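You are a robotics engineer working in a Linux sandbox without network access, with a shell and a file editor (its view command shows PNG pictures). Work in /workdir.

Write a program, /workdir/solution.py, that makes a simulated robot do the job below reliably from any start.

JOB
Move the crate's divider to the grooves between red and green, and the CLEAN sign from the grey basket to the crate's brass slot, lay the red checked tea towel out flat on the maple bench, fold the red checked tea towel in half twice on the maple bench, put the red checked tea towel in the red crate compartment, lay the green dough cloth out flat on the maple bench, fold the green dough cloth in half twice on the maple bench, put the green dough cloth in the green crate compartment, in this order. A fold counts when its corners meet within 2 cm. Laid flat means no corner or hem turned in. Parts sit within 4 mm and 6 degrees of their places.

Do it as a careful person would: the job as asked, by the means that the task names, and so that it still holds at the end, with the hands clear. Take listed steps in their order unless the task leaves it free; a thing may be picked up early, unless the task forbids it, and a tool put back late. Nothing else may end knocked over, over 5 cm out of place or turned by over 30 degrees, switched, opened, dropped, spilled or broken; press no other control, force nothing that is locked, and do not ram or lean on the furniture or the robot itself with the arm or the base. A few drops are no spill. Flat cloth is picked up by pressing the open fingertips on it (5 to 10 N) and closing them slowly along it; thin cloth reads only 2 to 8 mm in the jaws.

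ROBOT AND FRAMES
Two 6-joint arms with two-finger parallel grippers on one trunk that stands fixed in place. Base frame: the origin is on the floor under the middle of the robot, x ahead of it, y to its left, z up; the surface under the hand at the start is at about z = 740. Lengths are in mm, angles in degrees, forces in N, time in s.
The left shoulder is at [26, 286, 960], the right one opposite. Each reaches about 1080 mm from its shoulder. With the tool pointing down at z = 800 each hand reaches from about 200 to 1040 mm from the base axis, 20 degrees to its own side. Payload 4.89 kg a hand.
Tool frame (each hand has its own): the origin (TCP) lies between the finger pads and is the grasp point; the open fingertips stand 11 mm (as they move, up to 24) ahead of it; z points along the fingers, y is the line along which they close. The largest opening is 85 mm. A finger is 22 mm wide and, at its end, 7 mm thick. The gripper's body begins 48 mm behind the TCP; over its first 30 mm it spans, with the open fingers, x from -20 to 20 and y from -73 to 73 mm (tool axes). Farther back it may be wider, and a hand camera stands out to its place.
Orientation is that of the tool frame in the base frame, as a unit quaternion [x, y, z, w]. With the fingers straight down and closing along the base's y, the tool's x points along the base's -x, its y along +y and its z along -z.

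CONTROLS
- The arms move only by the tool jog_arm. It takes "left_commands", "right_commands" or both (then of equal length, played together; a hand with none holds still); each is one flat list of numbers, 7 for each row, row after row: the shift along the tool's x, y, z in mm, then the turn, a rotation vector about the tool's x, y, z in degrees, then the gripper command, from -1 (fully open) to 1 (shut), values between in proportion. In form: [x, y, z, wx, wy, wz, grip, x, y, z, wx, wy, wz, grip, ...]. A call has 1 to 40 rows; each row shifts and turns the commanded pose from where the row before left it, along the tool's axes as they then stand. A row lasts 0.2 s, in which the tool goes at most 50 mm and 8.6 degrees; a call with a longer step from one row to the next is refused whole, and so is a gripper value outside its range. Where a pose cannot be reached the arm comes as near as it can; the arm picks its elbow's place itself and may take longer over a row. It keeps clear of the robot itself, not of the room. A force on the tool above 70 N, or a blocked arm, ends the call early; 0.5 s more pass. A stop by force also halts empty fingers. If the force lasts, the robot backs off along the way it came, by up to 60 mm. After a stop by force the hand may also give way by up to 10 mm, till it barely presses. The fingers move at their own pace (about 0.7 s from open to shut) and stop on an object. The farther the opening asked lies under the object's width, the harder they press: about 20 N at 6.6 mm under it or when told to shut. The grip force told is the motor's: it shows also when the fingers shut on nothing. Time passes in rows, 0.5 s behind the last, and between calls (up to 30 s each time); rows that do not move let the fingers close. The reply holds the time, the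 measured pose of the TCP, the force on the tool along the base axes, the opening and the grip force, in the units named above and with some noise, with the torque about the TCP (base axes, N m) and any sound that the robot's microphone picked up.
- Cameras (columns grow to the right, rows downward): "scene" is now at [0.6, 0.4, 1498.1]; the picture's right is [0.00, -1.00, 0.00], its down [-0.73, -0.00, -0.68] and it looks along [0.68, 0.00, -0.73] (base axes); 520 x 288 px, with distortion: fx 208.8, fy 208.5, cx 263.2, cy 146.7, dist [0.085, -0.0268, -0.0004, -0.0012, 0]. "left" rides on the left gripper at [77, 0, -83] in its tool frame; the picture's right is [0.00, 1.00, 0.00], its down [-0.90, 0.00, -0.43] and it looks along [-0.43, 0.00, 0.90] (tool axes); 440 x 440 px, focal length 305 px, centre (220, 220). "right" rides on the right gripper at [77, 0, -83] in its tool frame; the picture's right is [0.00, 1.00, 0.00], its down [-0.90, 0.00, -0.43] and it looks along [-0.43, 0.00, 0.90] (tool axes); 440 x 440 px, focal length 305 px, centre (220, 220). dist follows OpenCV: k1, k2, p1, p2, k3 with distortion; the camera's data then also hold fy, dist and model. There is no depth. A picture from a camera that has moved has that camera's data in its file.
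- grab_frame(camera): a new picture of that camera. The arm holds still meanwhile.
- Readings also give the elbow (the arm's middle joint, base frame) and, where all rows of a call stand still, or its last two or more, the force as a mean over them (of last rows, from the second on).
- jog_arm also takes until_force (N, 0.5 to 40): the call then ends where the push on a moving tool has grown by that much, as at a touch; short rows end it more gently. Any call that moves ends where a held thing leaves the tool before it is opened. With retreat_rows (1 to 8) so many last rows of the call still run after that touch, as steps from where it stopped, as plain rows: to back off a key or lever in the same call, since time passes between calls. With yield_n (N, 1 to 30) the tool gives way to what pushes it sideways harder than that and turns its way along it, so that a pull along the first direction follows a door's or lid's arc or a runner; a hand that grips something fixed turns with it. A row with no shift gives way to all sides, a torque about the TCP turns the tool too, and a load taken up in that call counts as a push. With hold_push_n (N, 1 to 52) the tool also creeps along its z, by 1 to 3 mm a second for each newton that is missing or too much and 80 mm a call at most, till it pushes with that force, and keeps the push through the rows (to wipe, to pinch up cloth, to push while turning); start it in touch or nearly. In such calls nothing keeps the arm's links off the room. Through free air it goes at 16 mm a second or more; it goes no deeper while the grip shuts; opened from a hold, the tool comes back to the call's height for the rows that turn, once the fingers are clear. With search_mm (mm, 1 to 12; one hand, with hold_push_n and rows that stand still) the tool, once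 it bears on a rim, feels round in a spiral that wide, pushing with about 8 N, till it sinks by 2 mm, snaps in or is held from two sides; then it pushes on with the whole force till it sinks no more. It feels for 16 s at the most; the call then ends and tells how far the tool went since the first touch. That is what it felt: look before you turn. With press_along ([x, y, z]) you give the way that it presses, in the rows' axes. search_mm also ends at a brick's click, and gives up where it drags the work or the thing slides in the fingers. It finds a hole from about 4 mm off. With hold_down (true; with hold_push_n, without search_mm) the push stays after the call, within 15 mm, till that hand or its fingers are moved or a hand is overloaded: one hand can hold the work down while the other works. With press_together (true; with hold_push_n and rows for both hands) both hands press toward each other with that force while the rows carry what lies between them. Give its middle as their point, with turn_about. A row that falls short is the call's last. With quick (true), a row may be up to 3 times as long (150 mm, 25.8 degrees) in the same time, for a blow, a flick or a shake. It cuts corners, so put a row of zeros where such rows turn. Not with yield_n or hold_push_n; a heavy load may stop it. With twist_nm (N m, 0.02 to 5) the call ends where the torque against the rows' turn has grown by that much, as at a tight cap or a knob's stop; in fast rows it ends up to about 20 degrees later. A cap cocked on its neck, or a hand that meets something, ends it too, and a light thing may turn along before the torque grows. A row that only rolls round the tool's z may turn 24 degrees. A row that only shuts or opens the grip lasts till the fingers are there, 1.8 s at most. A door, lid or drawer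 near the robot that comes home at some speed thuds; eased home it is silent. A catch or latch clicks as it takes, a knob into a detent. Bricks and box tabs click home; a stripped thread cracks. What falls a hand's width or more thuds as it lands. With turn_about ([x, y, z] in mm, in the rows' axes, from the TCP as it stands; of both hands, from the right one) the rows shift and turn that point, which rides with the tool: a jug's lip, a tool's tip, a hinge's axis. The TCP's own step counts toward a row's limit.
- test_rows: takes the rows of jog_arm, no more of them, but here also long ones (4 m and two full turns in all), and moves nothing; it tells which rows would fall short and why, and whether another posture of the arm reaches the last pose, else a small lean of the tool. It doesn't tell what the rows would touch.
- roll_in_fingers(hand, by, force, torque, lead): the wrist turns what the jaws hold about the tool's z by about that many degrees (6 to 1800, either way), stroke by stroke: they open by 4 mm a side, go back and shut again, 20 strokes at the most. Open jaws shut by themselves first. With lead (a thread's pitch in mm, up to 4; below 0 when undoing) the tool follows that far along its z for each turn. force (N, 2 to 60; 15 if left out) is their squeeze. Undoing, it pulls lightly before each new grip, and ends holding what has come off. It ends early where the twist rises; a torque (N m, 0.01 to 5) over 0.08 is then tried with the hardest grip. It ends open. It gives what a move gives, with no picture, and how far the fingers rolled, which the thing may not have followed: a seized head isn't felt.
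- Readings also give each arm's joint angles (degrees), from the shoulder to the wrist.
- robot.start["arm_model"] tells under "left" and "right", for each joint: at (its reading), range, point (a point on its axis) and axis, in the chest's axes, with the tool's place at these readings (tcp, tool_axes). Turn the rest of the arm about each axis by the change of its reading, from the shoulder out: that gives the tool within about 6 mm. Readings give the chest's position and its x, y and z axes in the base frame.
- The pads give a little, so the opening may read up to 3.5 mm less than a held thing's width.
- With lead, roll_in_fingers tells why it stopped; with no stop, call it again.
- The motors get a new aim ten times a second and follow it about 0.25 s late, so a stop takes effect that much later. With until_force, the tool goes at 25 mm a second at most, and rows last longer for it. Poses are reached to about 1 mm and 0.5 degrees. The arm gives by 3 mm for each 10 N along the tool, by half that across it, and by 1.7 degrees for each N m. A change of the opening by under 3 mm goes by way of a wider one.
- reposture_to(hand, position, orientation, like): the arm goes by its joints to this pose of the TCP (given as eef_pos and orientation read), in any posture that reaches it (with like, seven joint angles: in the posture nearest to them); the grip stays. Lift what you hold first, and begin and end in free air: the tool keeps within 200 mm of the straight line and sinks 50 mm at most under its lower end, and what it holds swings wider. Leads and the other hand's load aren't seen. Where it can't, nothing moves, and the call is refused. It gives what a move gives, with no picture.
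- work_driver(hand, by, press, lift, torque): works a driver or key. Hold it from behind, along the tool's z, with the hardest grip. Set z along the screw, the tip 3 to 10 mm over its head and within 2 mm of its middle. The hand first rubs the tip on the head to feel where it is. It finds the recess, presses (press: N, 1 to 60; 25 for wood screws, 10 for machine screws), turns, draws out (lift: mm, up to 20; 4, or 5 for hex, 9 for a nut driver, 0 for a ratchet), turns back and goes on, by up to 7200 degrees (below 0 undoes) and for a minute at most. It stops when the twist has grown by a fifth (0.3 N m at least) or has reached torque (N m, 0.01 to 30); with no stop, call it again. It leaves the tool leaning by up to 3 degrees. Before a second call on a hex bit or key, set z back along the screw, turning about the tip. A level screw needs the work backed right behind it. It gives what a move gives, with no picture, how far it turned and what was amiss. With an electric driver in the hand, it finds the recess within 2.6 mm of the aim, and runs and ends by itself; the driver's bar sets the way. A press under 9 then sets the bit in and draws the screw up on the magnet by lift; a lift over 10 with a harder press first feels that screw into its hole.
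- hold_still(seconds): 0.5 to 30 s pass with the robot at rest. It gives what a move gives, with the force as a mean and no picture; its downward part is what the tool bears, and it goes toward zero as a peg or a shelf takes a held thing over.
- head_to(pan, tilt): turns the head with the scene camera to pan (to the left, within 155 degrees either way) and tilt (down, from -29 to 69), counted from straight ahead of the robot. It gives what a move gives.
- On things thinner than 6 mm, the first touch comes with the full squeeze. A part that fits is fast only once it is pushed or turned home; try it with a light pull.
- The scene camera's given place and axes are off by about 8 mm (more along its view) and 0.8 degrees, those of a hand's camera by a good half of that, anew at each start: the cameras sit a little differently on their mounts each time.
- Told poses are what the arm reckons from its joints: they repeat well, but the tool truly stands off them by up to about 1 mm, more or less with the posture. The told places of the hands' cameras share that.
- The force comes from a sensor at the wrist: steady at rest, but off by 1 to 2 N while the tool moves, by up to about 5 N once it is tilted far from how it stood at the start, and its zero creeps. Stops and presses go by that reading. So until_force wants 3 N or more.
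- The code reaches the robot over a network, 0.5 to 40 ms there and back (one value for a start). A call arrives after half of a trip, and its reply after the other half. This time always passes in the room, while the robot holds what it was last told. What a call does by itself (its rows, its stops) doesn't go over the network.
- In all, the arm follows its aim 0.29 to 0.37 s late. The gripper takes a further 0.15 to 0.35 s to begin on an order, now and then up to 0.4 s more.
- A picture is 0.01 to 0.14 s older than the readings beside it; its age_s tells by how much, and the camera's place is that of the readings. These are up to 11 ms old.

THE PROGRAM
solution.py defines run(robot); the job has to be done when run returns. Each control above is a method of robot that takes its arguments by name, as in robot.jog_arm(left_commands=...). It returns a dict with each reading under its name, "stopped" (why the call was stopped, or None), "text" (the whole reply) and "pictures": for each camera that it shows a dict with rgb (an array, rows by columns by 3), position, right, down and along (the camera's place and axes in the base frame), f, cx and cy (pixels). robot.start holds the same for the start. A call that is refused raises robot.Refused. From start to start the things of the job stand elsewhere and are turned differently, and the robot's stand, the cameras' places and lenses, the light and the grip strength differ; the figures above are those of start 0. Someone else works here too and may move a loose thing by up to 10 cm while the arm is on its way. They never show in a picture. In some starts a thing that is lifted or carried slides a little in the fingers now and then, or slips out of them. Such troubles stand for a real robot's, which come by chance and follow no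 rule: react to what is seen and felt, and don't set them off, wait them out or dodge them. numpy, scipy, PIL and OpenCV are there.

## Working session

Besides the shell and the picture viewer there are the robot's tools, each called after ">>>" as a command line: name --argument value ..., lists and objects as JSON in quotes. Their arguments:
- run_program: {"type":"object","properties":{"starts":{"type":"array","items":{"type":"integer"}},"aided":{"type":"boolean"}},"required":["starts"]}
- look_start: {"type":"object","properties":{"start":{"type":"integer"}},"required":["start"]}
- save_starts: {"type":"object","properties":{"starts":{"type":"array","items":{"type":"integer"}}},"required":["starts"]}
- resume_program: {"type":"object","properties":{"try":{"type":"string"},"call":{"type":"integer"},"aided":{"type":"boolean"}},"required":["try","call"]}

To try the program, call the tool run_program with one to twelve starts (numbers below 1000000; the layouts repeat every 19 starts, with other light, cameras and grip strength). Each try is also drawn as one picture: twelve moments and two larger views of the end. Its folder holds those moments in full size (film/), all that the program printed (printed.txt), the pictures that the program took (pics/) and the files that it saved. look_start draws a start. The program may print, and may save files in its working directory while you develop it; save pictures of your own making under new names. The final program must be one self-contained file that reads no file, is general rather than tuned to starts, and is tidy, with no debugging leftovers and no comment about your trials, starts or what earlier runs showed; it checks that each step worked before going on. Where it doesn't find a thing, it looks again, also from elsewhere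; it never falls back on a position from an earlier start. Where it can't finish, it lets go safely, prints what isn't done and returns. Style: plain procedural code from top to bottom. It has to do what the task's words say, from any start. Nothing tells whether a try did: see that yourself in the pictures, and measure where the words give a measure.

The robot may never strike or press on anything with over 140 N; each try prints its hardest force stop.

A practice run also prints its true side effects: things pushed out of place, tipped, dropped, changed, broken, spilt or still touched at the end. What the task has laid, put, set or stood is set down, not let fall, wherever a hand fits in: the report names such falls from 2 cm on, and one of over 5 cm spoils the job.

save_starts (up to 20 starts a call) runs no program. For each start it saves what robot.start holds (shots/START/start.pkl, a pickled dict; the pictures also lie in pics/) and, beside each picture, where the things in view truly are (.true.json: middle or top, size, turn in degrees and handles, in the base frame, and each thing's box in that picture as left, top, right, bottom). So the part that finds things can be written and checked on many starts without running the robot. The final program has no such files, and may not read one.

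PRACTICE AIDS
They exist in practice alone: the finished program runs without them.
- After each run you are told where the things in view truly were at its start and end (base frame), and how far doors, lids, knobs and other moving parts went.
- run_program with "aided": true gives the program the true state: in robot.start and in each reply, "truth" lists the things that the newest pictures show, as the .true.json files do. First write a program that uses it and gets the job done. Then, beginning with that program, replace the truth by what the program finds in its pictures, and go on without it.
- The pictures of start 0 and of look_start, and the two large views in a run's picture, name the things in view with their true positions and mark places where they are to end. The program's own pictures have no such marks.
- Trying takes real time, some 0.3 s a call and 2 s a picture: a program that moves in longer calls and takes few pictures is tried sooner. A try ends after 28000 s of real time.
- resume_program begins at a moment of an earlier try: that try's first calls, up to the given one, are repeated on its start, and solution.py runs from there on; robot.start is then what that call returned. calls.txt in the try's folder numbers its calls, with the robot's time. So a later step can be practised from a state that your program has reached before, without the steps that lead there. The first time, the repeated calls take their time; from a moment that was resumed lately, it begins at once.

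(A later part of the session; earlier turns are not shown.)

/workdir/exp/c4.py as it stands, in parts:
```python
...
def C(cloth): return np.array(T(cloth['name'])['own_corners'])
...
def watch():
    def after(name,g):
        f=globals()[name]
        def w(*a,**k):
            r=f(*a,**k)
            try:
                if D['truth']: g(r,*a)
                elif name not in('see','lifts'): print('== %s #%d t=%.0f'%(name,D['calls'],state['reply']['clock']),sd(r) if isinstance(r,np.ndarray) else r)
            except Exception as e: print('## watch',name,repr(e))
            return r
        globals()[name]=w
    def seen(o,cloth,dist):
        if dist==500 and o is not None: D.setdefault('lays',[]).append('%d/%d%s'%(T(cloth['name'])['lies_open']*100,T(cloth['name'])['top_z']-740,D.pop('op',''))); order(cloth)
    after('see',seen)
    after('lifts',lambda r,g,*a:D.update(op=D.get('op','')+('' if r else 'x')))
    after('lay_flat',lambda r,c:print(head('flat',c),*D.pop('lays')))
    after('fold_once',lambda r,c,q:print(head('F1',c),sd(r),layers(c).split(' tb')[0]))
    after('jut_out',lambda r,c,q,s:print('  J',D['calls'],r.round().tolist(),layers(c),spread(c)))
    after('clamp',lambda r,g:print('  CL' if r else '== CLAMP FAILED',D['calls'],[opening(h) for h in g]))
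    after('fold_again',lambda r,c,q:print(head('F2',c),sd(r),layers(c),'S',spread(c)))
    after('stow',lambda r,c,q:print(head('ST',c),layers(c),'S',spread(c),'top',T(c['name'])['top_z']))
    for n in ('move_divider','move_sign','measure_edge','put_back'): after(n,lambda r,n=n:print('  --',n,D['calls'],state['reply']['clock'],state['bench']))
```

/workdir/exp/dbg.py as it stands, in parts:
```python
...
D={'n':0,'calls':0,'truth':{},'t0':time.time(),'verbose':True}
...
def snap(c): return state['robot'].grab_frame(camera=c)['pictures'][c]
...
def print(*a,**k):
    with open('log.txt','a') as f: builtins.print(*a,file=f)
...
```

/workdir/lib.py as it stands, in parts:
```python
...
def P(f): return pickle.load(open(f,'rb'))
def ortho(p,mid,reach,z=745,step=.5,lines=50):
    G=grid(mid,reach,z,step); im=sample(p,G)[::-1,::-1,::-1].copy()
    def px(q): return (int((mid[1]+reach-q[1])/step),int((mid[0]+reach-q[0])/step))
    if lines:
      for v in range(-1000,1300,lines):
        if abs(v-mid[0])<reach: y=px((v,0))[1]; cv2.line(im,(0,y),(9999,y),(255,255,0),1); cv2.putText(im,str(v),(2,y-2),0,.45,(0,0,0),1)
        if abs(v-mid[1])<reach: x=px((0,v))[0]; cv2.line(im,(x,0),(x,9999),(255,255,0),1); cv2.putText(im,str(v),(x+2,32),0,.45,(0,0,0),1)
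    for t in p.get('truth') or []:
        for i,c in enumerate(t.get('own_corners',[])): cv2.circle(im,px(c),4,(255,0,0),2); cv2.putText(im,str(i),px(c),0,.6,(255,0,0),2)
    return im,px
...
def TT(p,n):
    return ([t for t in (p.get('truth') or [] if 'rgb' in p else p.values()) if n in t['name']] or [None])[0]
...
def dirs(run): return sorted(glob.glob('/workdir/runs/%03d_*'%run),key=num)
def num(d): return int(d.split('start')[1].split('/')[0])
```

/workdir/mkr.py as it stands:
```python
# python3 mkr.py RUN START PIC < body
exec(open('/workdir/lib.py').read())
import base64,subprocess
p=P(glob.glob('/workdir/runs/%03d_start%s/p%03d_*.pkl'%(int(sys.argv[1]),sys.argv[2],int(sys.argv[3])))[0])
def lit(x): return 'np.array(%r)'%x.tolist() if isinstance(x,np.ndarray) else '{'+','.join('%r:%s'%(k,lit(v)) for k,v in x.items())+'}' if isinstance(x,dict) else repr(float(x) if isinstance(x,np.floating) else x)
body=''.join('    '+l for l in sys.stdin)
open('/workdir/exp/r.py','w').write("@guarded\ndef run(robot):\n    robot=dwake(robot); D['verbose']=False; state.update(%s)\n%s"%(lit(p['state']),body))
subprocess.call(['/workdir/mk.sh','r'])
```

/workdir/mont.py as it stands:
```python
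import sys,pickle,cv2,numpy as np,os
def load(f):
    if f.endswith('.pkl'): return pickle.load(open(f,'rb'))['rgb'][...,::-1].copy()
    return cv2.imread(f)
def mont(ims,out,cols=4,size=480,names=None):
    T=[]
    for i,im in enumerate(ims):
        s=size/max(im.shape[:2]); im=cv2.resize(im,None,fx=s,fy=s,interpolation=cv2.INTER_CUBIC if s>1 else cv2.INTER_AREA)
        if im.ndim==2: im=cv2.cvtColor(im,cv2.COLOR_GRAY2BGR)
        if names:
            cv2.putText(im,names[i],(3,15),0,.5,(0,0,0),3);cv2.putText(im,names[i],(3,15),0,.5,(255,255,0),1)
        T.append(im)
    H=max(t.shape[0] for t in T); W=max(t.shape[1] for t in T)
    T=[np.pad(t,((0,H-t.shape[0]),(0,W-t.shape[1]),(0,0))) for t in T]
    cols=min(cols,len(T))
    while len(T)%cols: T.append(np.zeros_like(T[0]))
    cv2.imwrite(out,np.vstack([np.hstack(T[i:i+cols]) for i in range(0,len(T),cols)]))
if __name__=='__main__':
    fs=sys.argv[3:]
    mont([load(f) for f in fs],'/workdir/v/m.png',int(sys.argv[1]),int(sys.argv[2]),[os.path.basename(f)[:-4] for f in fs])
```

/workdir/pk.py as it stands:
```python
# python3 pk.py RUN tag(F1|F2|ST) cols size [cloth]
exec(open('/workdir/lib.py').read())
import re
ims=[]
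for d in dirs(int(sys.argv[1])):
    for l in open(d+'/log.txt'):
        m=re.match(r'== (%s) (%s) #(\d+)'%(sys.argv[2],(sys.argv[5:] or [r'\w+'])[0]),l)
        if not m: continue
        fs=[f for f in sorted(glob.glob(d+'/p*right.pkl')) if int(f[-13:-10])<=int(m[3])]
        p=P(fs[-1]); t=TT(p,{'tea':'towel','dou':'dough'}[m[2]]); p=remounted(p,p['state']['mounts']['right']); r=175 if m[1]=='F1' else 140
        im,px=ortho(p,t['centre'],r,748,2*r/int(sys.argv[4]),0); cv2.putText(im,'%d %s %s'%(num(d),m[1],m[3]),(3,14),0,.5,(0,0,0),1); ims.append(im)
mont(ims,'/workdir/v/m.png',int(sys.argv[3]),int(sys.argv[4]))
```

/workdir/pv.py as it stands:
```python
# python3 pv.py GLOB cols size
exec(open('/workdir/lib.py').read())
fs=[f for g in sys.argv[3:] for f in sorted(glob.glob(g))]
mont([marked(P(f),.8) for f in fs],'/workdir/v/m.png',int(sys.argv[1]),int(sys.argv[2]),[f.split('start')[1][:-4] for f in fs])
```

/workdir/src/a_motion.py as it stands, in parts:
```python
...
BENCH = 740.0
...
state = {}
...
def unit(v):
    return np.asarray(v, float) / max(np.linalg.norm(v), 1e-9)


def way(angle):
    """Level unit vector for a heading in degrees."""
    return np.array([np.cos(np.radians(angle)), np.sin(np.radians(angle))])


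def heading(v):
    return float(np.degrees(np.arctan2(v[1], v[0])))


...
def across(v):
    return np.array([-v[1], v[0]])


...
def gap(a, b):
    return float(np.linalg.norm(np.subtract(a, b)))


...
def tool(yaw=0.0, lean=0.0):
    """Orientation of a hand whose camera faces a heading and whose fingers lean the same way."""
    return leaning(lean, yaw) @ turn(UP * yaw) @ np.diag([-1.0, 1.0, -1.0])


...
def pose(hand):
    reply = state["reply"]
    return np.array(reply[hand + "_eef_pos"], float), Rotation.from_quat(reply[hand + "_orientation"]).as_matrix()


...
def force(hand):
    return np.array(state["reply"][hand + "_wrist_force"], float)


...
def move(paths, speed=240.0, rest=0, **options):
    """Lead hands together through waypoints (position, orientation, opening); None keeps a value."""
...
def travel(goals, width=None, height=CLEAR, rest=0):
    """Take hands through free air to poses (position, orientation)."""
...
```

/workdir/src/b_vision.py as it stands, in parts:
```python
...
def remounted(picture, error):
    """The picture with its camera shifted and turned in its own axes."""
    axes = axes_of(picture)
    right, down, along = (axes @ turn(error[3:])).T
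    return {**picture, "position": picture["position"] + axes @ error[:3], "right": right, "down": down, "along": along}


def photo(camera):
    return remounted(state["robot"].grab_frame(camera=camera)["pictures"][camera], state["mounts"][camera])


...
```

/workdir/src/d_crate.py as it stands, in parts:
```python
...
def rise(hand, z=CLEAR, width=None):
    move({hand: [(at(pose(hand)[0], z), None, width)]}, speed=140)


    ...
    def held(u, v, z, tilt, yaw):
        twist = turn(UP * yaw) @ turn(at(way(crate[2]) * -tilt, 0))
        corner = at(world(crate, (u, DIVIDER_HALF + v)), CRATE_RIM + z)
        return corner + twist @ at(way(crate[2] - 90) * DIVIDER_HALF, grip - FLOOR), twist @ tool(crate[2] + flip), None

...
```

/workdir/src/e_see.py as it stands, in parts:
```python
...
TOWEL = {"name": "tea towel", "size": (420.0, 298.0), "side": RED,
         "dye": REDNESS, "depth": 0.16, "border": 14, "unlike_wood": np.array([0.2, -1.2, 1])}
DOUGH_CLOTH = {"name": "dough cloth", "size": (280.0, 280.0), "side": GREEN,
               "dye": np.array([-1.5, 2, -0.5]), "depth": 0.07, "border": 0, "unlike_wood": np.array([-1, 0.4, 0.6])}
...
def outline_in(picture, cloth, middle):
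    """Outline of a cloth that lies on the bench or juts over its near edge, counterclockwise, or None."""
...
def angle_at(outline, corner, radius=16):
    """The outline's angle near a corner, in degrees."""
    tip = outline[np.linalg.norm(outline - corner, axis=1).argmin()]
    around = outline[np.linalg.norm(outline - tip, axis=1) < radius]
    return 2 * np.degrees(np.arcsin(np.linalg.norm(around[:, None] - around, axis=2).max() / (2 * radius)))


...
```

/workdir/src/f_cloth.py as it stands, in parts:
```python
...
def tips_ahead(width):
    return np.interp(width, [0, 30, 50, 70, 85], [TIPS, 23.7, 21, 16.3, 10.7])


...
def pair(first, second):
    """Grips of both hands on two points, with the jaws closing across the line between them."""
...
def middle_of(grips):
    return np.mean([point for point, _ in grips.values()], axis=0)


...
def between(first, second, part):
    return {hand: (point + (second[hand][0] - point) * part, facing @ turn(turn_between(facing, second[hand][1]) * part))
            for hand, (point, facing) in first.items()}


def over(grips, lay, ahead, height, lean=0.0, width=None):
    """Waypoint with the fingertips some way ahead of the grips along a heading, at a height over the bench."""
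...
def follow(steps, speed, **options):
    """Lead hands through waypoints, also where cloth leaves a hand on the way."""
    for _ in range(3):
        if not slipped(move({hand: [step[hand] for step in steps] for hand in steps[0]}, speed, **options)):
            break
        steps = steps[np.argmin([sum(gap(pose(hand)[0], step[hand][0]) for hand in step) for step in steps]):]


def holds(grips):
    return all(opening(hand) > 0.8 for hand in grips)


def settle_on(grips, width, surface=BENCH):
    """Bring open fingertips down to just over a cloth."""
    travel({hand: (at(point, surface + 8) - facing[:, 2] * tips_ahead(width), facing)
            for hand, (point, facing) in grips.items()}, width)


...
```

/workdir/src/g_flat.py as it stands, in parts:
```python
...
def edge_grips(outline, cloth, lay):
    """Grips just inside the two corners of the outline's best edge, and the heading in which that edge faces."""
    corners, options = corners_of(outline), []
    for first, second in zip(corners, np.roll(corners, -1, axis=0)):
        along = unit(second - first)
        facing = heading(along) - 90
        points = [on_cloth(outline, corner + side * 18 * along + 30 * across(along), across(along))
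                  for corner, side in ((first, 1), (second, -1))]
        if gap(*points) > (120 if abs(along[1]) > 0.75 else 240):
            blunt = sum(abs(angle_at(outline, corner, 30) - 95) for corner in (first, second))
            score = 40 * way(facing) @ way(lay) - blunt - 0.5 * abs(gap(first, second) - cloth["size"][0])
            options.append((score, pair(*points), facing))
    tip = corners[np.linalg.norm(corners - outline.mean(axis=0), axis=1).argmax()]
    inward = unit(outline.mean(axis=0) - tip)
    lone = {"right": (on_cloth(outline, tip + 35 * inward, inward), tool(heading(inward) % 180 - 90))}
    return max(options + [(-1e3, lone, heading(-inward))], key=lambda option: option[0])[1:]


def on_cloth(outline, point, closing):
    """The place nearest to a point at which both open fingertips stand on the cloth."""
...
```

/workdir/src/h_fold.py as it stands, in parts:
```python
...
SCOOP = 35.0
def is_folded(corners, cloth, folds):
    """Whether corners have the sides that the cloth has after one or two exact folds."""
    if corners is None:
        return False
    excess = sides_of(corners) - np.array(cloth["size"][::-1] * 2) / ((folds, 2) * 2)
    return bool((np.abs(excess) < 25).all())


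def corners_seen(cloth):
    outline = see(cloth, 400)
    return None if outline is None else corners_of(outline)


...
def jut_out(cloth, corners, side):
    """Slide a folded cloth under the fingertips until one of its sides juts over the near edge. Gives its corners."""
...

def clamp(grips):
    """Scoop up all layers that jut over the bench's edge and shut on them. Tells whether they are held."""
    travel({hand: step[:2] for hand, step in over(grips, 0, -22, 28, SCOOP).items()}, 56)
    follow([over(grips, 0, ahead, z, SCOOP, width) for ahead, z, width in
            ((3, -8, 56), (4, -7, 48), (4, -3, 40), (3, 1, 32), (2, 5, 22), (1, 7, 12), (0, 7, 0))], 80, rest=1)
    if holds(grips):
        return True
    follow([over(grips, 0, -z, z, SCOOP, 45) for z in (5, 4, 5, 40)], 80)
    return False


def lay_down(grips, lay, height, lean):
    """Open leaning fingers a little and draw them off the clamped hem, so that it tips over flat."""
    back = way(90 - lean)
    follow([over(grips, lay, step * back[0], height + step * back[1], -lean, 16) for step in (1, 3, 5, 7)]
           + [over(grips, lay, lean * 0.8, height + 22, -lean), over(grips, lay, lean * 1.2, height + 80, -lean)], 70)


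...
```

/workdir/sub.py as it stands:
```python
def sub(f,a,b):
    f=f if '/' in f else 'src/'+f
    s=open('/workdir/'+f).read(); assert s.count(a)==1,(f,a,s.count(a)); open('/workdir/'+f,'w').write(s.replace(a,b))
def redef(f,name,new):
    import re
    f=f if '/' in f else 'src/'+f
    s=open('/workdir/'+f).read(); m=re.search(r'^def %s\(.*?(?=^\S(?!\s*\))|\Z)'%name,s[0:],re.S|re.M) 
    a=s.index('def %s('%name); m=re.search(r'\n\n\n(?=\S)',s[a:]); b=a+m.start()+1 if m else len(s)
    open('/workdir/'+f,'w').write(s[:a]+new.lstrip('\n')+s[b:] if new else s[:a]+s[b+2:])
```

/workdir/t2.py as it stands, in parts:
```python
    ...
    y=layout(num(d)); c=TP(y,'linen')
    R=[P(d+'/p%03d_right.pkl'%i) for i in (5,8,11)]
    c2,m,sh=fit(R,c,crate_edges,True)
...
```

View /workdir/v/m.png

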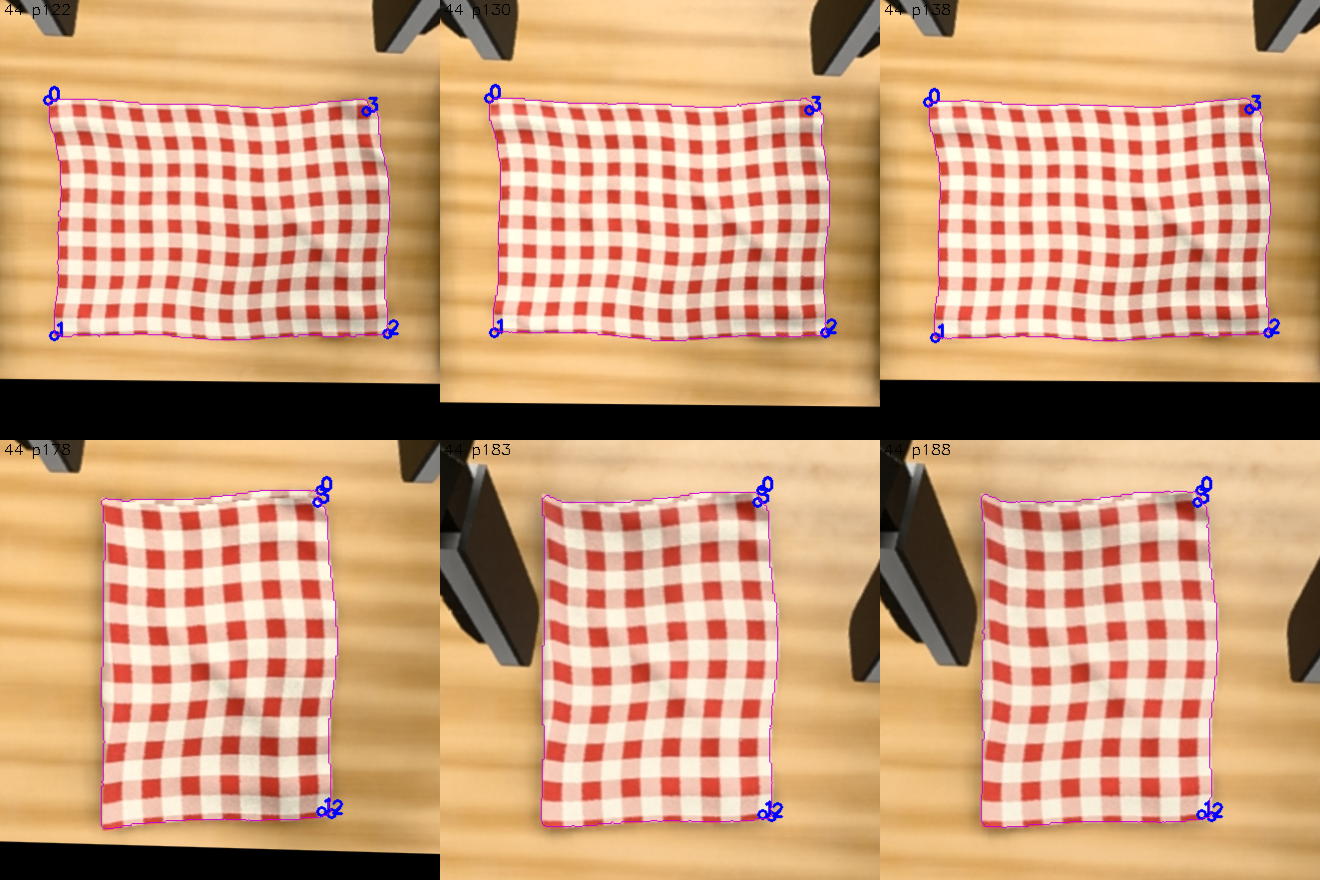

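```bash
cd /workdir && grep -E "^(  #|>)" runs/045_start44/log.txt | cut -c1-200 | sed -n 1,26p; python3 pv.py 4 400 'runs/045_start44/p10[5-7]*' 'runs/045_start44/p114*' 'runs/045_start44/p18[38]*' 'runs/045_start44/p19[38]*' 'runs/045_start44/p03[6-9]*'
```

```text
> take #17 t=22 (right [ 654.9 -236.7 796. ] arr 26 24) -> True
> take #24 t=35 (left [538.4 255.4 801. ] arr 26 24) -> True
> take #33 t=50 (right [ 406.3 -434.3 800. ] arr 22 42) -> True
  #35 jog 8r 1s t=52 r [405.5, -433.8, 855.6] F[0.6, 0.6, 0.5] o0.0 g28.3 stopped in row 2 (right hand): the held thing left the tool; the comma 
> height_of #42 t=65 ([ 579.9 -439. 924.9] 88.38 812.00) -> 807.20
> take #47 t=76 (right [ 405.7 -434.2 800. ] arr 22 42) -> True
> ease_divider_in #53 t=92 (90.00 800.00) -> True
  #57 jog 2r 1s t=98 r [579.9, -435.9, 835.0] F[0.1, 0.3, 0.3] o0.0 g31.0 stopped in row 2 (right hand): the force on the tool changed by as muc 
> height_of #58 t=99 ([ 579.9 -436.8 799.3] 88.46 812.00) -> 811.00
> take #61 t=104 (left [558.7 264.7 801. ] arr 26 24) -> True
> take #70 t=119 (right [355.2 355.1 822. ] arr 24 25) -> True
  #75 jog 12r 2s t=131 r [769.3, -442.0, 848.6] F[-0.7, 0.4, 1.4] o3.9 g35.2 stopped in row 8 (right hand): the force on the tool changed by as muc 
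  #77 jog 12r 2s t=135 r [768.3, -439.8, 849.9] F[0.3, -0.9, 2.1] o3.9 g34.8 stopped in row 8 (right hand): the force on the tool changed by as muc 
  #79 jog 12r 2s t=140 r [768.2, -443.9, 822.2] F[-0.4, 0.2, 1.5] o3.9 g34.6 stopped in row 12 (right hand): the force on the tool changed by as mu 
> feel_sign_in #79 t=140 (822.00) -> True
  #83 jog 7r 2s t=146 r [768.1, -444.0, 838.6] F[-0.2, -0.2, 1.6] o0.0 g29.1 stopped in row 7 (right hand): the force on the tool changed by as muc 
> height_of #84 t=147 ([ 768.2 -443.9 822.2] -91.77 816.00) -> 814.60
> take #87 t=153 (left [557.7 243.9 801. ] arr 26 24) -> True
  #101 jog 36r 18s t=208 l [690.0, 157.5, 1082.9] F[-0.1, -0.8, 0.6] o2.0 g35.6 r [689.4, -199.6, 1081.8] F[0.4, 2.4, 0.1] o2.8 g38.8 stopped in row 33 (right hand): the force on the tool changed by a
  #205 jog 21r 3s t=580 l [688.0, 117.2, 1083.0] F[-0.5, -0.7, -0.1] o2.8 g37.8 r [689.5, -158.4, 1082.2] F[0.6, 1.9, 0.0] o2.5 g38.4 stopped in row 4 (right hand): the force on the tool changed by as
  #214 jog 25r 5s t=614 l [489.8, 109.3, 1082.0] F[-0.6, -0.9, -0.2] o2.5 g38.6 r [490.9, -154.0, 1081.8] F[0.7, 2.9, 0.4] o3.6 g39.0 stopped in row 6 (right hand): the force on the tool changed by as
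  #223 jog 22r 3s t=650 l [689.8, 113.6, 1082.3] F[-0.5, -0.5, 0.2] o3.1 g39.0 r [690.6, -156.6, 1081.5] F[0.3, 1.6, 0.8] o2.5 g38.7 stopped in row 4 (right hand): the force on the tool changed by as 
  #232 jog 29r 4s t=686 l [490.7, 93.4, 1082.6] F[0.2, -1.3, 0.1] o3.1 g38.5 r [488.4, -136.5, 1081.9] F[0.2, 3.8, 0.2] o3.1 g13.9 stopped in row 4 (right hand): the force on the tool changed by as mu
  #241 jog 21r 4s t=726 l [689.5, 121.5, 1081.9] F[-0.1, -0.9, 0.1] o4.5 g38.8 r [690.5, -163.6, 1082.1] F[0.8, 2.3, 1.0] o2.5 g38.9 stopped in row 5 (right hand): the force on the tool changed by as 
  #250 jog 31r 4s t=769 l [490.8, 87.7, 1082.2] F[0.2, -1.4, 0.3] o3.1 g39.2 r [490.2, -131.3, 1081.7] F[0.1, 3.2, 0.4] o3.1 g38.6 stopped in row 4 (right hand): the force on the tool changed by as mu
  #268 jog 9r 4s t=848 l [489.9, 158.6, 1082.0] F[-1.1, -1.1, -0.1] o2.5 g38.7 r [489.1, -201.2, 1081.3] F[0.6, 2.5, 1.0] o2.5 g38.1 stopped in row 6 (right hand): the force on the tool changed by as 
```

View /workdir/v/m.png

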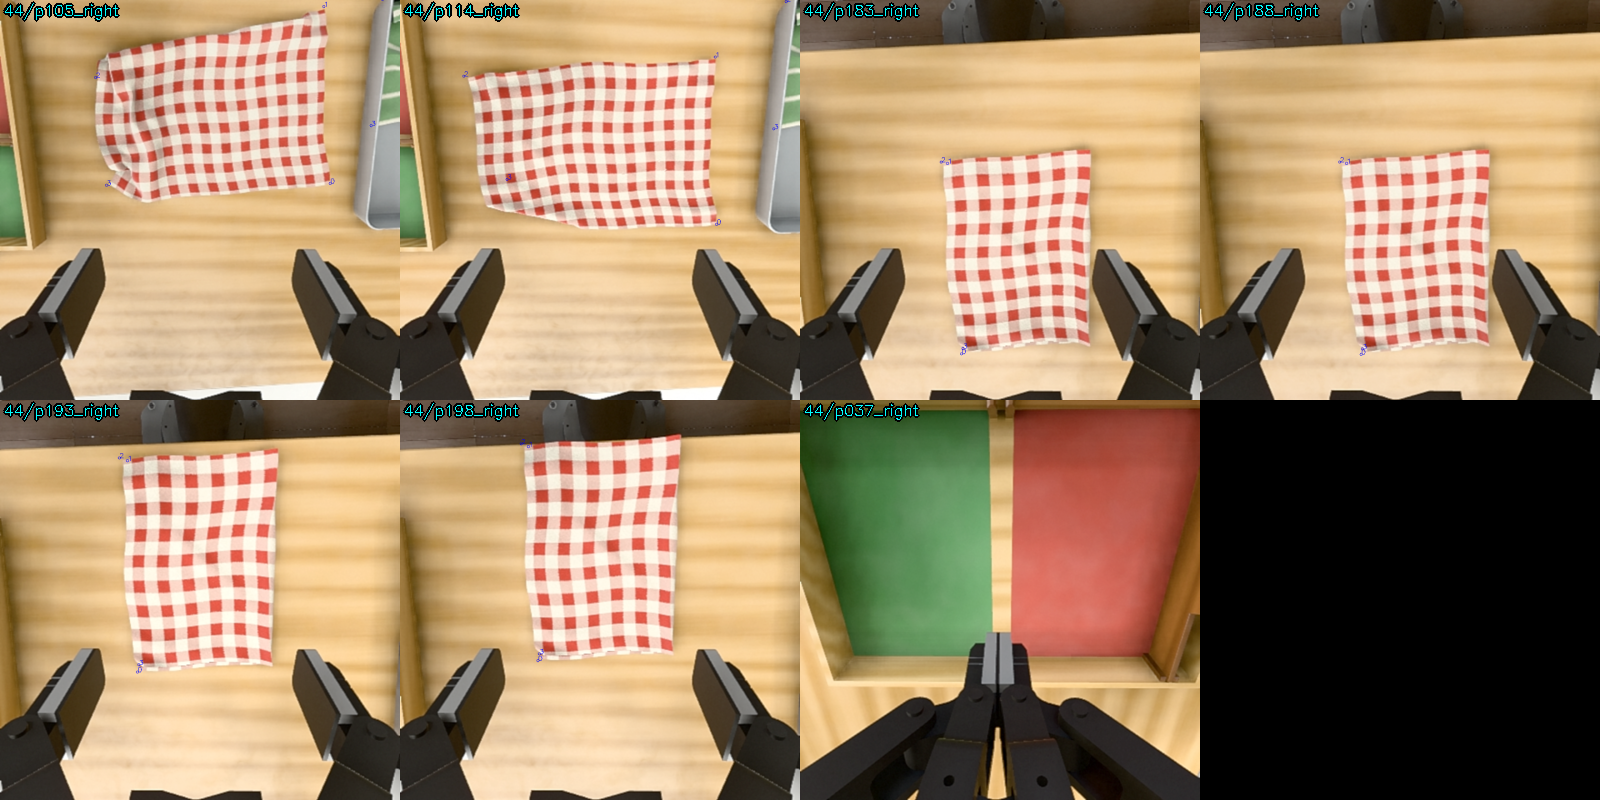

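```bash
cd /workdir && python3 pk.py 45 'F1|F2|ST' 5 330 dou && python3 - <<'E'
import cv2,numpy as np
a=cv2.imread('/workdir/v/m.png'); s=330
t=[a[r*s:(r+1)*s,c*s:(c+1)*s] for r in range(3) for c in range(5)]
cv2.imwrite('/workdir/v/m.png',np.vstack([np.hstack(t[i::3]) for i in range(3)]))
E
```

```text
(no output)
```

View /workdir/v/m.png

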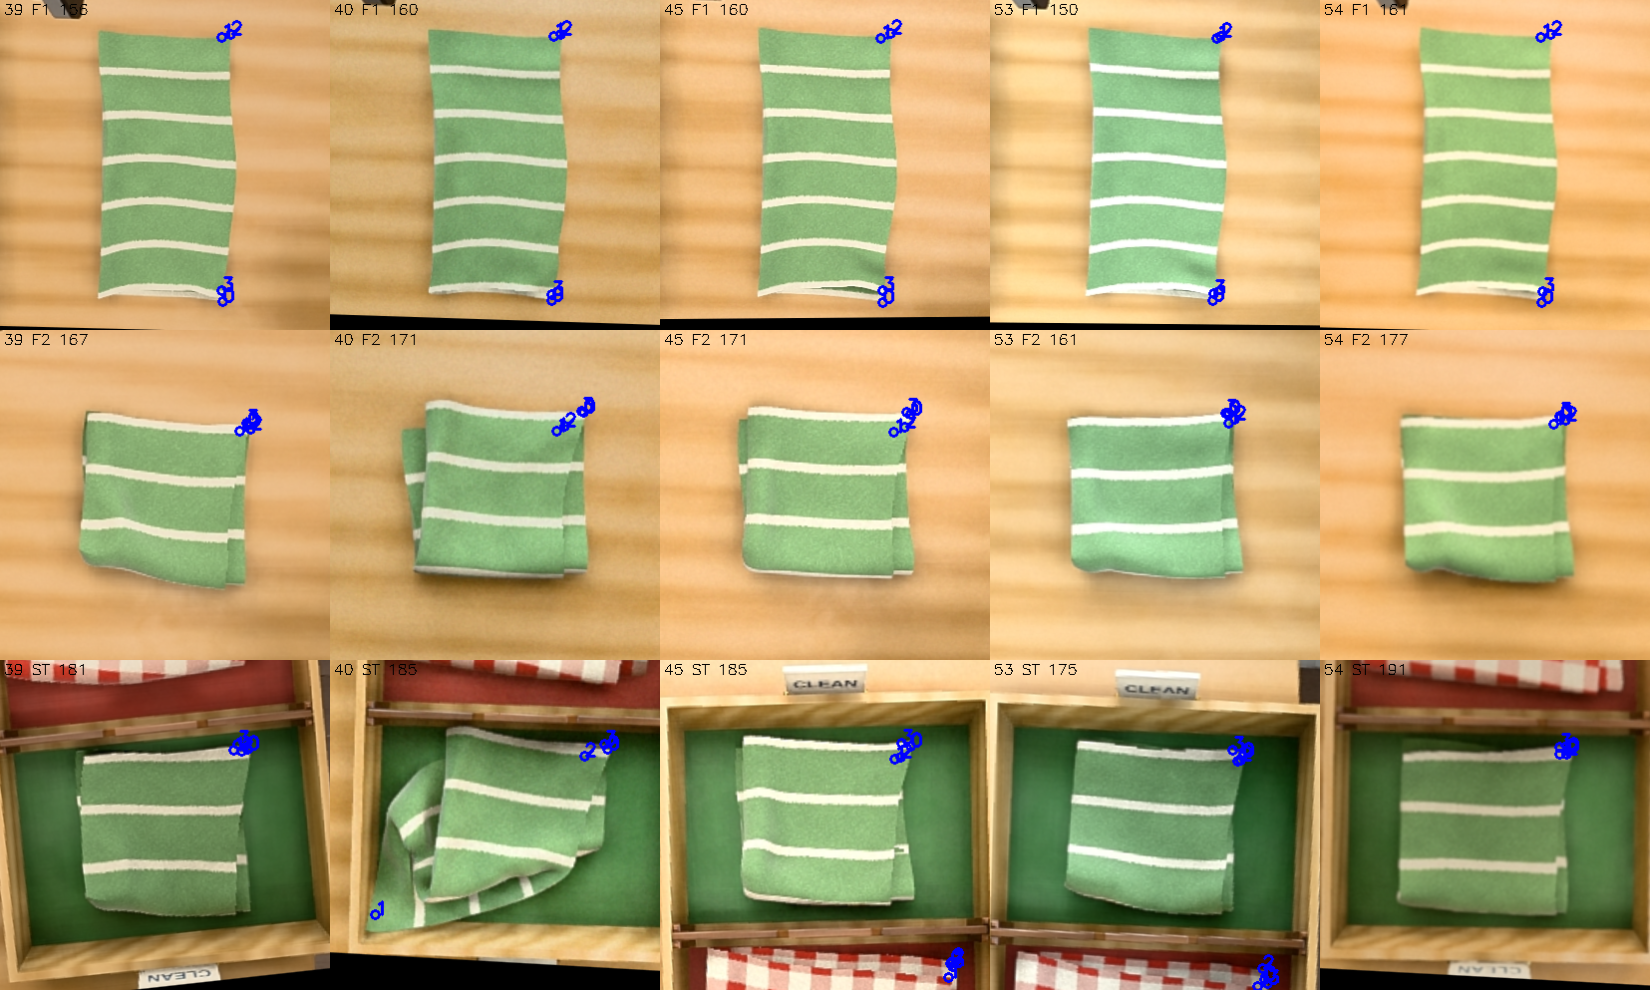

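```bash
cd /workdir && cat > f2.py <<'E'
# python3 f2.py RUN : how fold 2 errors arise
exec(open('/workdir/lib.py').read())
import re
for nm in ('tea','dou'):
  for d in dirs(int(sys.argv[1])):
    for l in open(d+'/log.txt'):
        if l.startswith('  J'): j=int(l.split()[1]); q=np.array(eval(l[l.index('[['):l.index(']]')+2]))
        m=re.match(r'== F2 %s #(\d+) \S+ \d'%nm,l)
        if m:
            a,b=P(d+'/p%03d_right.pkl'%j),P(d+'/p%03d_right.pkl'%int(m[1])); o=a['state']['order']
            A,B=(np.array(TT(p,{'tea':'towel','dou':'dough'}[nm])['own_corners'])[o,:2] for p in (a,b))
            print(nm,num(d),'jut',a['state']['bench'][0]-q[[0,3],0],'far-seen',A[:2].mean(0)-q[1],'near-seen',A[2:].mean(0)-q[0],'bottom moved',(B-A)[:2].mean(0),'top-aim',B[2:].mean(0)-q[1])
E
python3 f2.py 45
```

```text
tea 39 jut [20.1 24.1] far-seen [-0.5  2.5] near-seen [6.  5.5] bottom moved [ 2.  11.5] top-aim [-6.  5.]
tea 40 jut [21.3 25.3] far-seen [-1.5  5.5] near-seen [6.5 5. ] bottom moved [3.5 4. ] top-aim [-2.   5.5]
tea 45 jut [24.3 29.3] far-seen [-2.5  1. ] near-seen [4.  4.5] bottom moved [2.5 2.5] top-aim [-3.  3.]
tea 53 jut [19.9 30.9] far-seen [-1.5  2.5] near-seen [2.5 4.5] bottom moved [-1. -2.] top-aim [1.5 6. ]
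tea 54 jut [20.9 21.9] far-seen [-3.   2.5] near-seen [4.5 4. ] bottom moved [4.5 2. ] top-aim [-3.   4.5]
dou 39 jut [22.1 24.1] far-seen [1. 2.] near-seen [3. 5.] bottom moved [1.  2.5] top-aim [7.  2.5]
dou 40 jut [23.3 24.3] far-seen [0.  3.5] near-seen [2. 5.] bottom moved [-11.  16.] top-aim [3.5 1. ]
dou 45 jut [17.3 22.3] far-seen [-2.5  3. ] near-seen [-0.5  4. ] bottom moved [-3.5  3.5] top-aim [ 8.  -1.5]
dou 53 jut [21.9 23.9] far-seen [-1.   0.5] near-seen [0. 4.] bottom moved [2.5 1. ] top-aim [8. 5.]
dou 54 jut [20.9 23.9] far-seen [0. 4.] near-seen [1. 6.] bottom moved [0.5 2. ] top-aim [5.5 5.5]
```

```bash
cd /workdir && cat > /tmp/t.py <<'E'
exec(open('/workdir/lib.py').read())
ims=[]
for f in sorted(glob.glob('runs/045_start44/p*right.pkl')):
    p=P(f)
    if 'see' not in p['who']: continue
    t=TT(p,'towel'); c=t['own_corners'][3]; p=remounted(p,p['state']['mounts']['right'])
    n=int(f[-13:-10])
    im,px=ortho(p,c,60,744,.6,0) if n<180 else ortho(p,t['centre'],240,744,2.4,0); cv2.putText(im,'%d %d %.2f'%(n,c[2]-740,t['lies_open']),(3,14),0,.5,(0,0,0),1)
    if not 180<n<197: ims.append(im)
mont(ims,'/workdir/v/m.png',7,220)
E
python3 /tmp/t.py
```

```text
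(no output)
```

View /workdir/v/m.png

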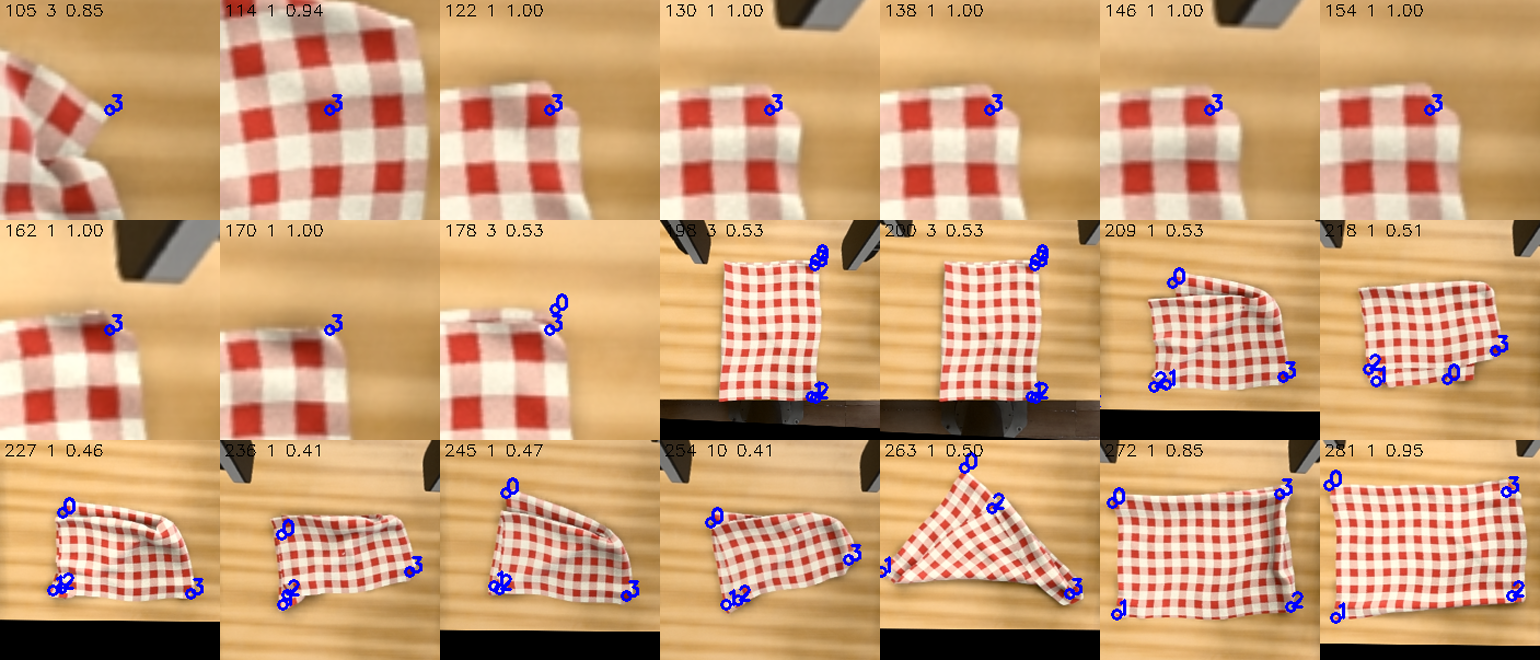

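```bash
cd /workdir && cat > lay1.py <<'E'
# python3 lay1.py runs(comma) towel|dough index cols size
exec(open('/workdir/lib.py').read())
ims=[]; cloth=TOWEL if sys.argv[2]=='towel' else DOUGH_CLOTH; size=int(sys.argv[5])
for r in sys.argv[1].split(','):
  for d in dirs(int(r)):
    k=0
    for f in sorted(glob.glob(d+'/p*right.pkl')):
        p=P(f)
        if 'see' not in p['who']: continue
        state.update(p['state']); p=remounted(p,state['mounts']['right']); o=outline_in(p,cloth,state['cloth'])
        if o is None: continue
        if k==int(sys.argv[3]):
            R=cloth['size'][0]/2+30; im,px=ortho(p,(o.min(0)+o.max(0))/2,R,744,2*R/size,0)
            for h,(q,_) in edge_grips(o,cloth,0)[0].items(): cv2.circle(im,px(q),5,(0,0,0),2)
            cv2.putText(im,'%d %s'%(num(d),f.split('/')[-1][:4]),(3,14),0,.5,(0,0,0),1); ims.append(im); break
        k+=1
mont(ims,'/workdir/v/m.png',int(sys.argv[4]),size)
E
python3 lay1.py 38,45 towel 0 5 340
```

```text
(no output)
```

View /workdir/v/m.png

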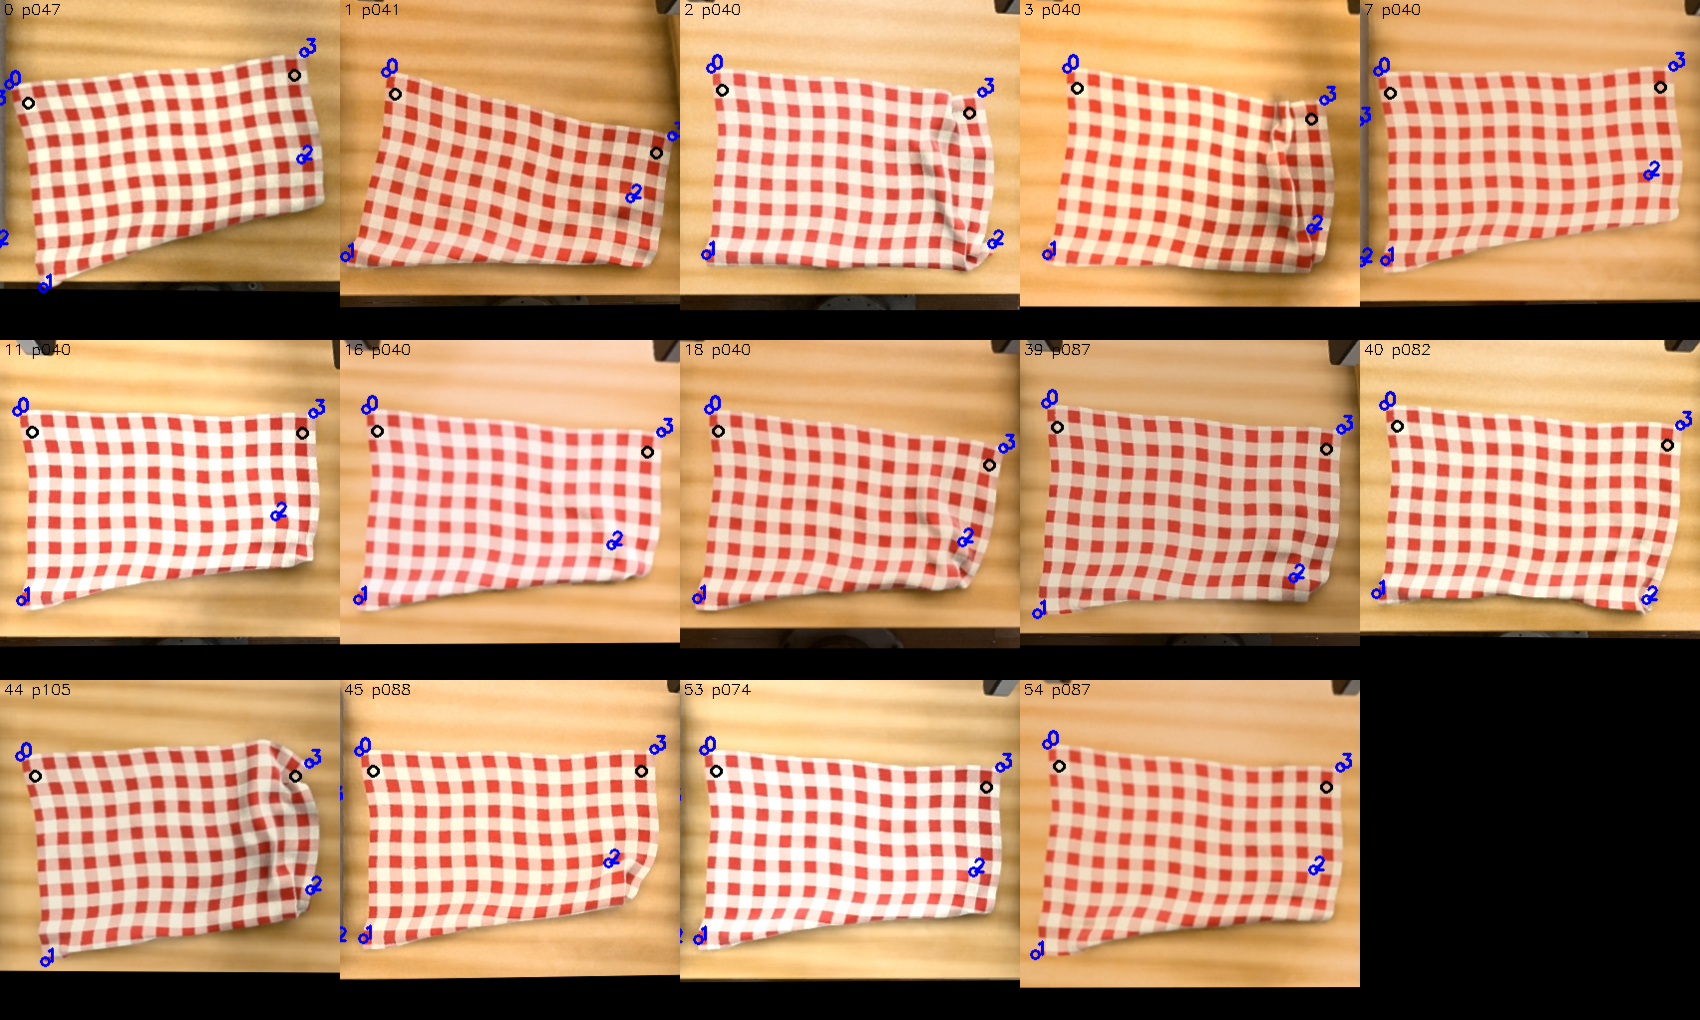

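```bash
cd /workdir
python3 - <<'E'
from sub import *
redef('e_see.py','corners_of','''
def corner_toward(outline, diagonal):
    """The outline's outermost corner toward a heading, as though it were square."""
    tip = outline[(outline @ way(diagonal)).argmax()]
    around = outline[np.linalg.norm(outline - tip, axis=1) < 14]
    return sum(side * (around @ side).max() for side in (way(diagonal - 45), way(diagonal + 45)))


def corners_of(outline):
    """The outline's four outermost corners: near right, far right, far left, near left."""
    angle = (cv2.minAreaRect(outline.astype(np.float32))[2] + 45) % 90 - 45
    return np.array([corner_toward(outline, angle + diagonal) for diagonal in (-135, -45, 45, 135)])
''')
redef('g_flat.py','edge_grips','''
def inside_corner(outline, corner, along, inward):
    """Place for a pinch at a corner; well away from its tip where it lies askew, since a pinch leaves a crease."""
    around = (outline[np.linalg.norm(outline - corner, axis=1) < 50] - corner) @ np.array([along, inward]).T
    aside, depth = (18, 30) if np.abs(around).min(axis=1).max() < 19 else (44, 40)
    return on_cloth(outline, corner + aside * along + depth * inward, inward)


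def edge_grips(outline, cloth, lay):
    """Grips on the two corners of the outline's best edge, or else on one corner, and the heading in which they face."""
    corners, middle, options = corners_of(outline), outline.mean(axis=0), []
    for first, second in zip(corners, np.roll(corners, -1, axis=0)):
        along = unit(second - first)
        facing = heading(along) - 90
        points = [inside_corner(outline, corner, side * along, across(along)) for corner, side in ((first, 1), (second, -1))]
        if gap(*points) > (120 if abs(along[1]) > 0.75 else 240):
            blunt = sum(abs(angle_at(outline, corner, 30) - 95) for corner in (first, second))
            score = 40 * way(facing) @ way(lay) - blunt - 0.5 * abs(gap(first, second) - cloth["size"][0])
            options.append((score, pair(*points), facing))
    tip = corners[np.linalg.norm(corners - middle, axis=1).argmax()]
    inward = unit(middle - tip)
    lone = {"right": (on_cloth(outline, tip + 35 * inward, inward), tool(heading(inward) % 180 - 90))}
    return max(options + [(-1e3, lone, heading(-inward))], key=lambda option: option[0])[1:]
''')
redef('h_fold.py','clamp','''
def clamp(grips):
    """Scoop up all layers that jut over the bench's edge and shut on them. Tells whether they are held."""
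    travel({hand: step[:2] for hand, step in over(grips, 0, -18, 30, 22).items()}, 56)
    follow([over(grips, 0, ahead, z, SCOOP, width) for ahead, z, width in
            ((-10, 6, 56), (3, -8, 56), (4, -7, 48), (4, -3, 40), (3, 1, 32), (2, 5, 22), (1, 7, 12), (0, 7, 0))], 80, rest=1)
    if holds(grips):
        return True
    follow([over(grips, 0, 2 - z / 3, z, SCOOP - z / 3, 45) for z in (4, 3, 4, 40)], 80)
    return False
''')
redef('h_fold.py','fold_again','''
def turn_over(cloth, corners, grips):
    """Turn the clamped near corners over onto the far ones, and look where these lie before setting down."""
    ends = {"right": (0, 1, -45), "left": (3, 2, 45)}
    targets = {hand: corners[far] for hand, (_, far, _) in ends.items()}

    def aim():
        right, left = (targets[hand] + (grips[hand][0] - corners[near]) * (-1, 1) - (3, 0) for hand, (near, _, _) in ends.items())
        span = gap(grips["right"][0], grips["left"][0])
        return {"right": (right, grips["right"][1]), "left": (right + unit(left - right) * span, grips["left"][1])}

    arch = 0.375 * gap(middle_of(grips), middle_of(aim()))
    follow([over(between(grips, aim(), (1 - np.cos(np.pi * part)) / 2), 0, 0, 7 + 4 * part + arch * np.sin(np.pi * part),
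                 SCOOP - (SCOOP + 50) * part) for part in np.arange(1, 10) / 12] + [over(aim(), 0, -20, 30, -45)], 100, rest=2)
    for short, z in ((12, 14), (0, 11)):
        for hand, (_, _, diagonal) in ends.items():
            outline = outline_in(photo(hand), cloth, targets[hand])
            if outline is not None and gap(corner_toward(outline, diagonal), targets[hand]) < 45:
                targets[hand] = corner_toward(outline, diagonal)
        note(cloth, targets, corners)
        follow([over(aim(), 0, -short, z, -45)], 60, rest=1)
    lay_down(aim(), 0, 11, 45)
    state["cloth"] = middle_of(aim()) - (45, 0)


def fold_again(cloth, corners):
    """Take the halved cloth by its near end and fold it away from the robot."""
    near = state["bench"][0]
    for _ in range(3):
        corners = jut_out(cloth, corners, 3)
        if not is_folded(corners, cloth, 1):
            break
        grips = pair(np.array([near, corners[0][1] + 16]), np.array([near, corners[3][1] - 15]))
        if clamp(grips):
            turn_over(cloth, corners, grips)
            return corners_seen(cloth)
    return None
''')
E
cat >> exp/c4.py <<'E'
def note(cloth,t,q):
    if D['truth']: c=C(cloth)[state['order']]; print('  AIM',D['calls'],t['right']-q[1],t['left']-q[2],'true-seen',c[:2,:2].mean(0)-t['right'])
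E
python3 lay1.py 38,45 towel 0 5 340
python3 mkr.py 45 44 178 <<'E'
cloth=TOWEL; watch(); q=corners_seen(cloth); sgn=-1
for w,push,speed in ((85,5,120),(85,10,120),(85,5,50),(50,5,120),(0,5,120),(85,3,120),(50,10,60),(85,20,60)):
    c0=C(cloth)[state['order']]; spot=c0[3][:2]+(46,100) if sgn<0 else c0[0][:2]+(-46,100)
    settle_on({'right':(spot,tool())},w,BENCH+6); move({"right": [(None, None, None)]}, rest=6, hold_push_n=push); z0=pose('right')[0][2]-tips_ahead(w)-740; f0=force('right')
    move({'right':[(pose('right')[0]+(60*sgn,0,0),None,None)]},speed,hold_push_n=push); z1=pose('right')[0][2]-tips_ahead(w)-740; f1=force('right'); rise('right',800); snap('right')
    d=(C(cloth)[state['order']]-c0)[:,0]; print('==',w,push,speed,sgn,'z %.1f %.1f'%(z0,z1),f0,f1,d)
    sgn=-1 if C(cloth)[:,0].min()>400 else 1
q=fold_again(cloth,corners_seen(cloth))
E
```

```text
(no output)
```

>>> resume_program --try "045_start44" --call 178 --aided true

```text
start 44: the program ran to its end; ended at 629 s after 72 calls; force stops 0; side effects: none; picture: runs/046_start44/film.png
truly, at the start (base frame, mm): linen crate middle [594.0, -353.0, 765.0], turned 48.0 degrees; crate divider middle [470.0, -240.0, 779.0], turned 48.0 degrees; clean sign middle [336.0, 366.0, 781.0], turned -89.0 degrees; red checked tea towel middle [617.0, 372.0, 759.0], its own corners [[713.0, 483.0, 746.0], [518.0, 481.0, 768.0], [549.0, 262.0, 747.0], [707.0, 267.0, 749.0]], 32% lying open; maple bench top [710.0, 90.0, 740.0], turned 90.0 degrees; red crate compartment top [521.0, -287.0, 746.0], turned 48.0 degrees; green dough cloth middle [445.0, 369.0, 758.0], its own corners [[519.0, 453.0, 768.0], [349.0, 462.0, 753.0], [355.0, 268.0, 745.0], [540.0, 275.0, 745.0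]], 46% lying open; green crate compartment top [668.0, -420.0, 746.0], turned 48.0 degrees; grey wash basket middle [529.0, 370.0, 767.0], turned -89.0 degrees
truly, at the end (base frame, mm): linen crate middle [574.0, -438.0, 765.0], turned 88.0 degrees; crate divider middle [581.0, -438.0, 779.0], turned 89.0 degrees; red checked tea towel middle [624.0, -19.0, 744.0], its own corners [[787.0, -97.0, 741.0], [492.0, -114.0, 741.0], [461.0, -113.0, 741.0], [750.0, -112.0, 741.0]], 52% lying open; maple bench top [710.0, 90.0, 740.0], turned 90.0 degrees; red crate compartment top [476.0, -436.0, 746.0], turned 88.0 degrees; green dough cloth middle [471.0, 380.0, 757.0], its own corners [[565.0, 468.0, 745.0], [374.0, 475.0, 753.0], [376.0, 280.0, 745.0], [574.0, 285.0, 745.0]], 49% lying open; grey wash basket middle [553.0, 379.0, 767.0], turned -90.0 degrees
```

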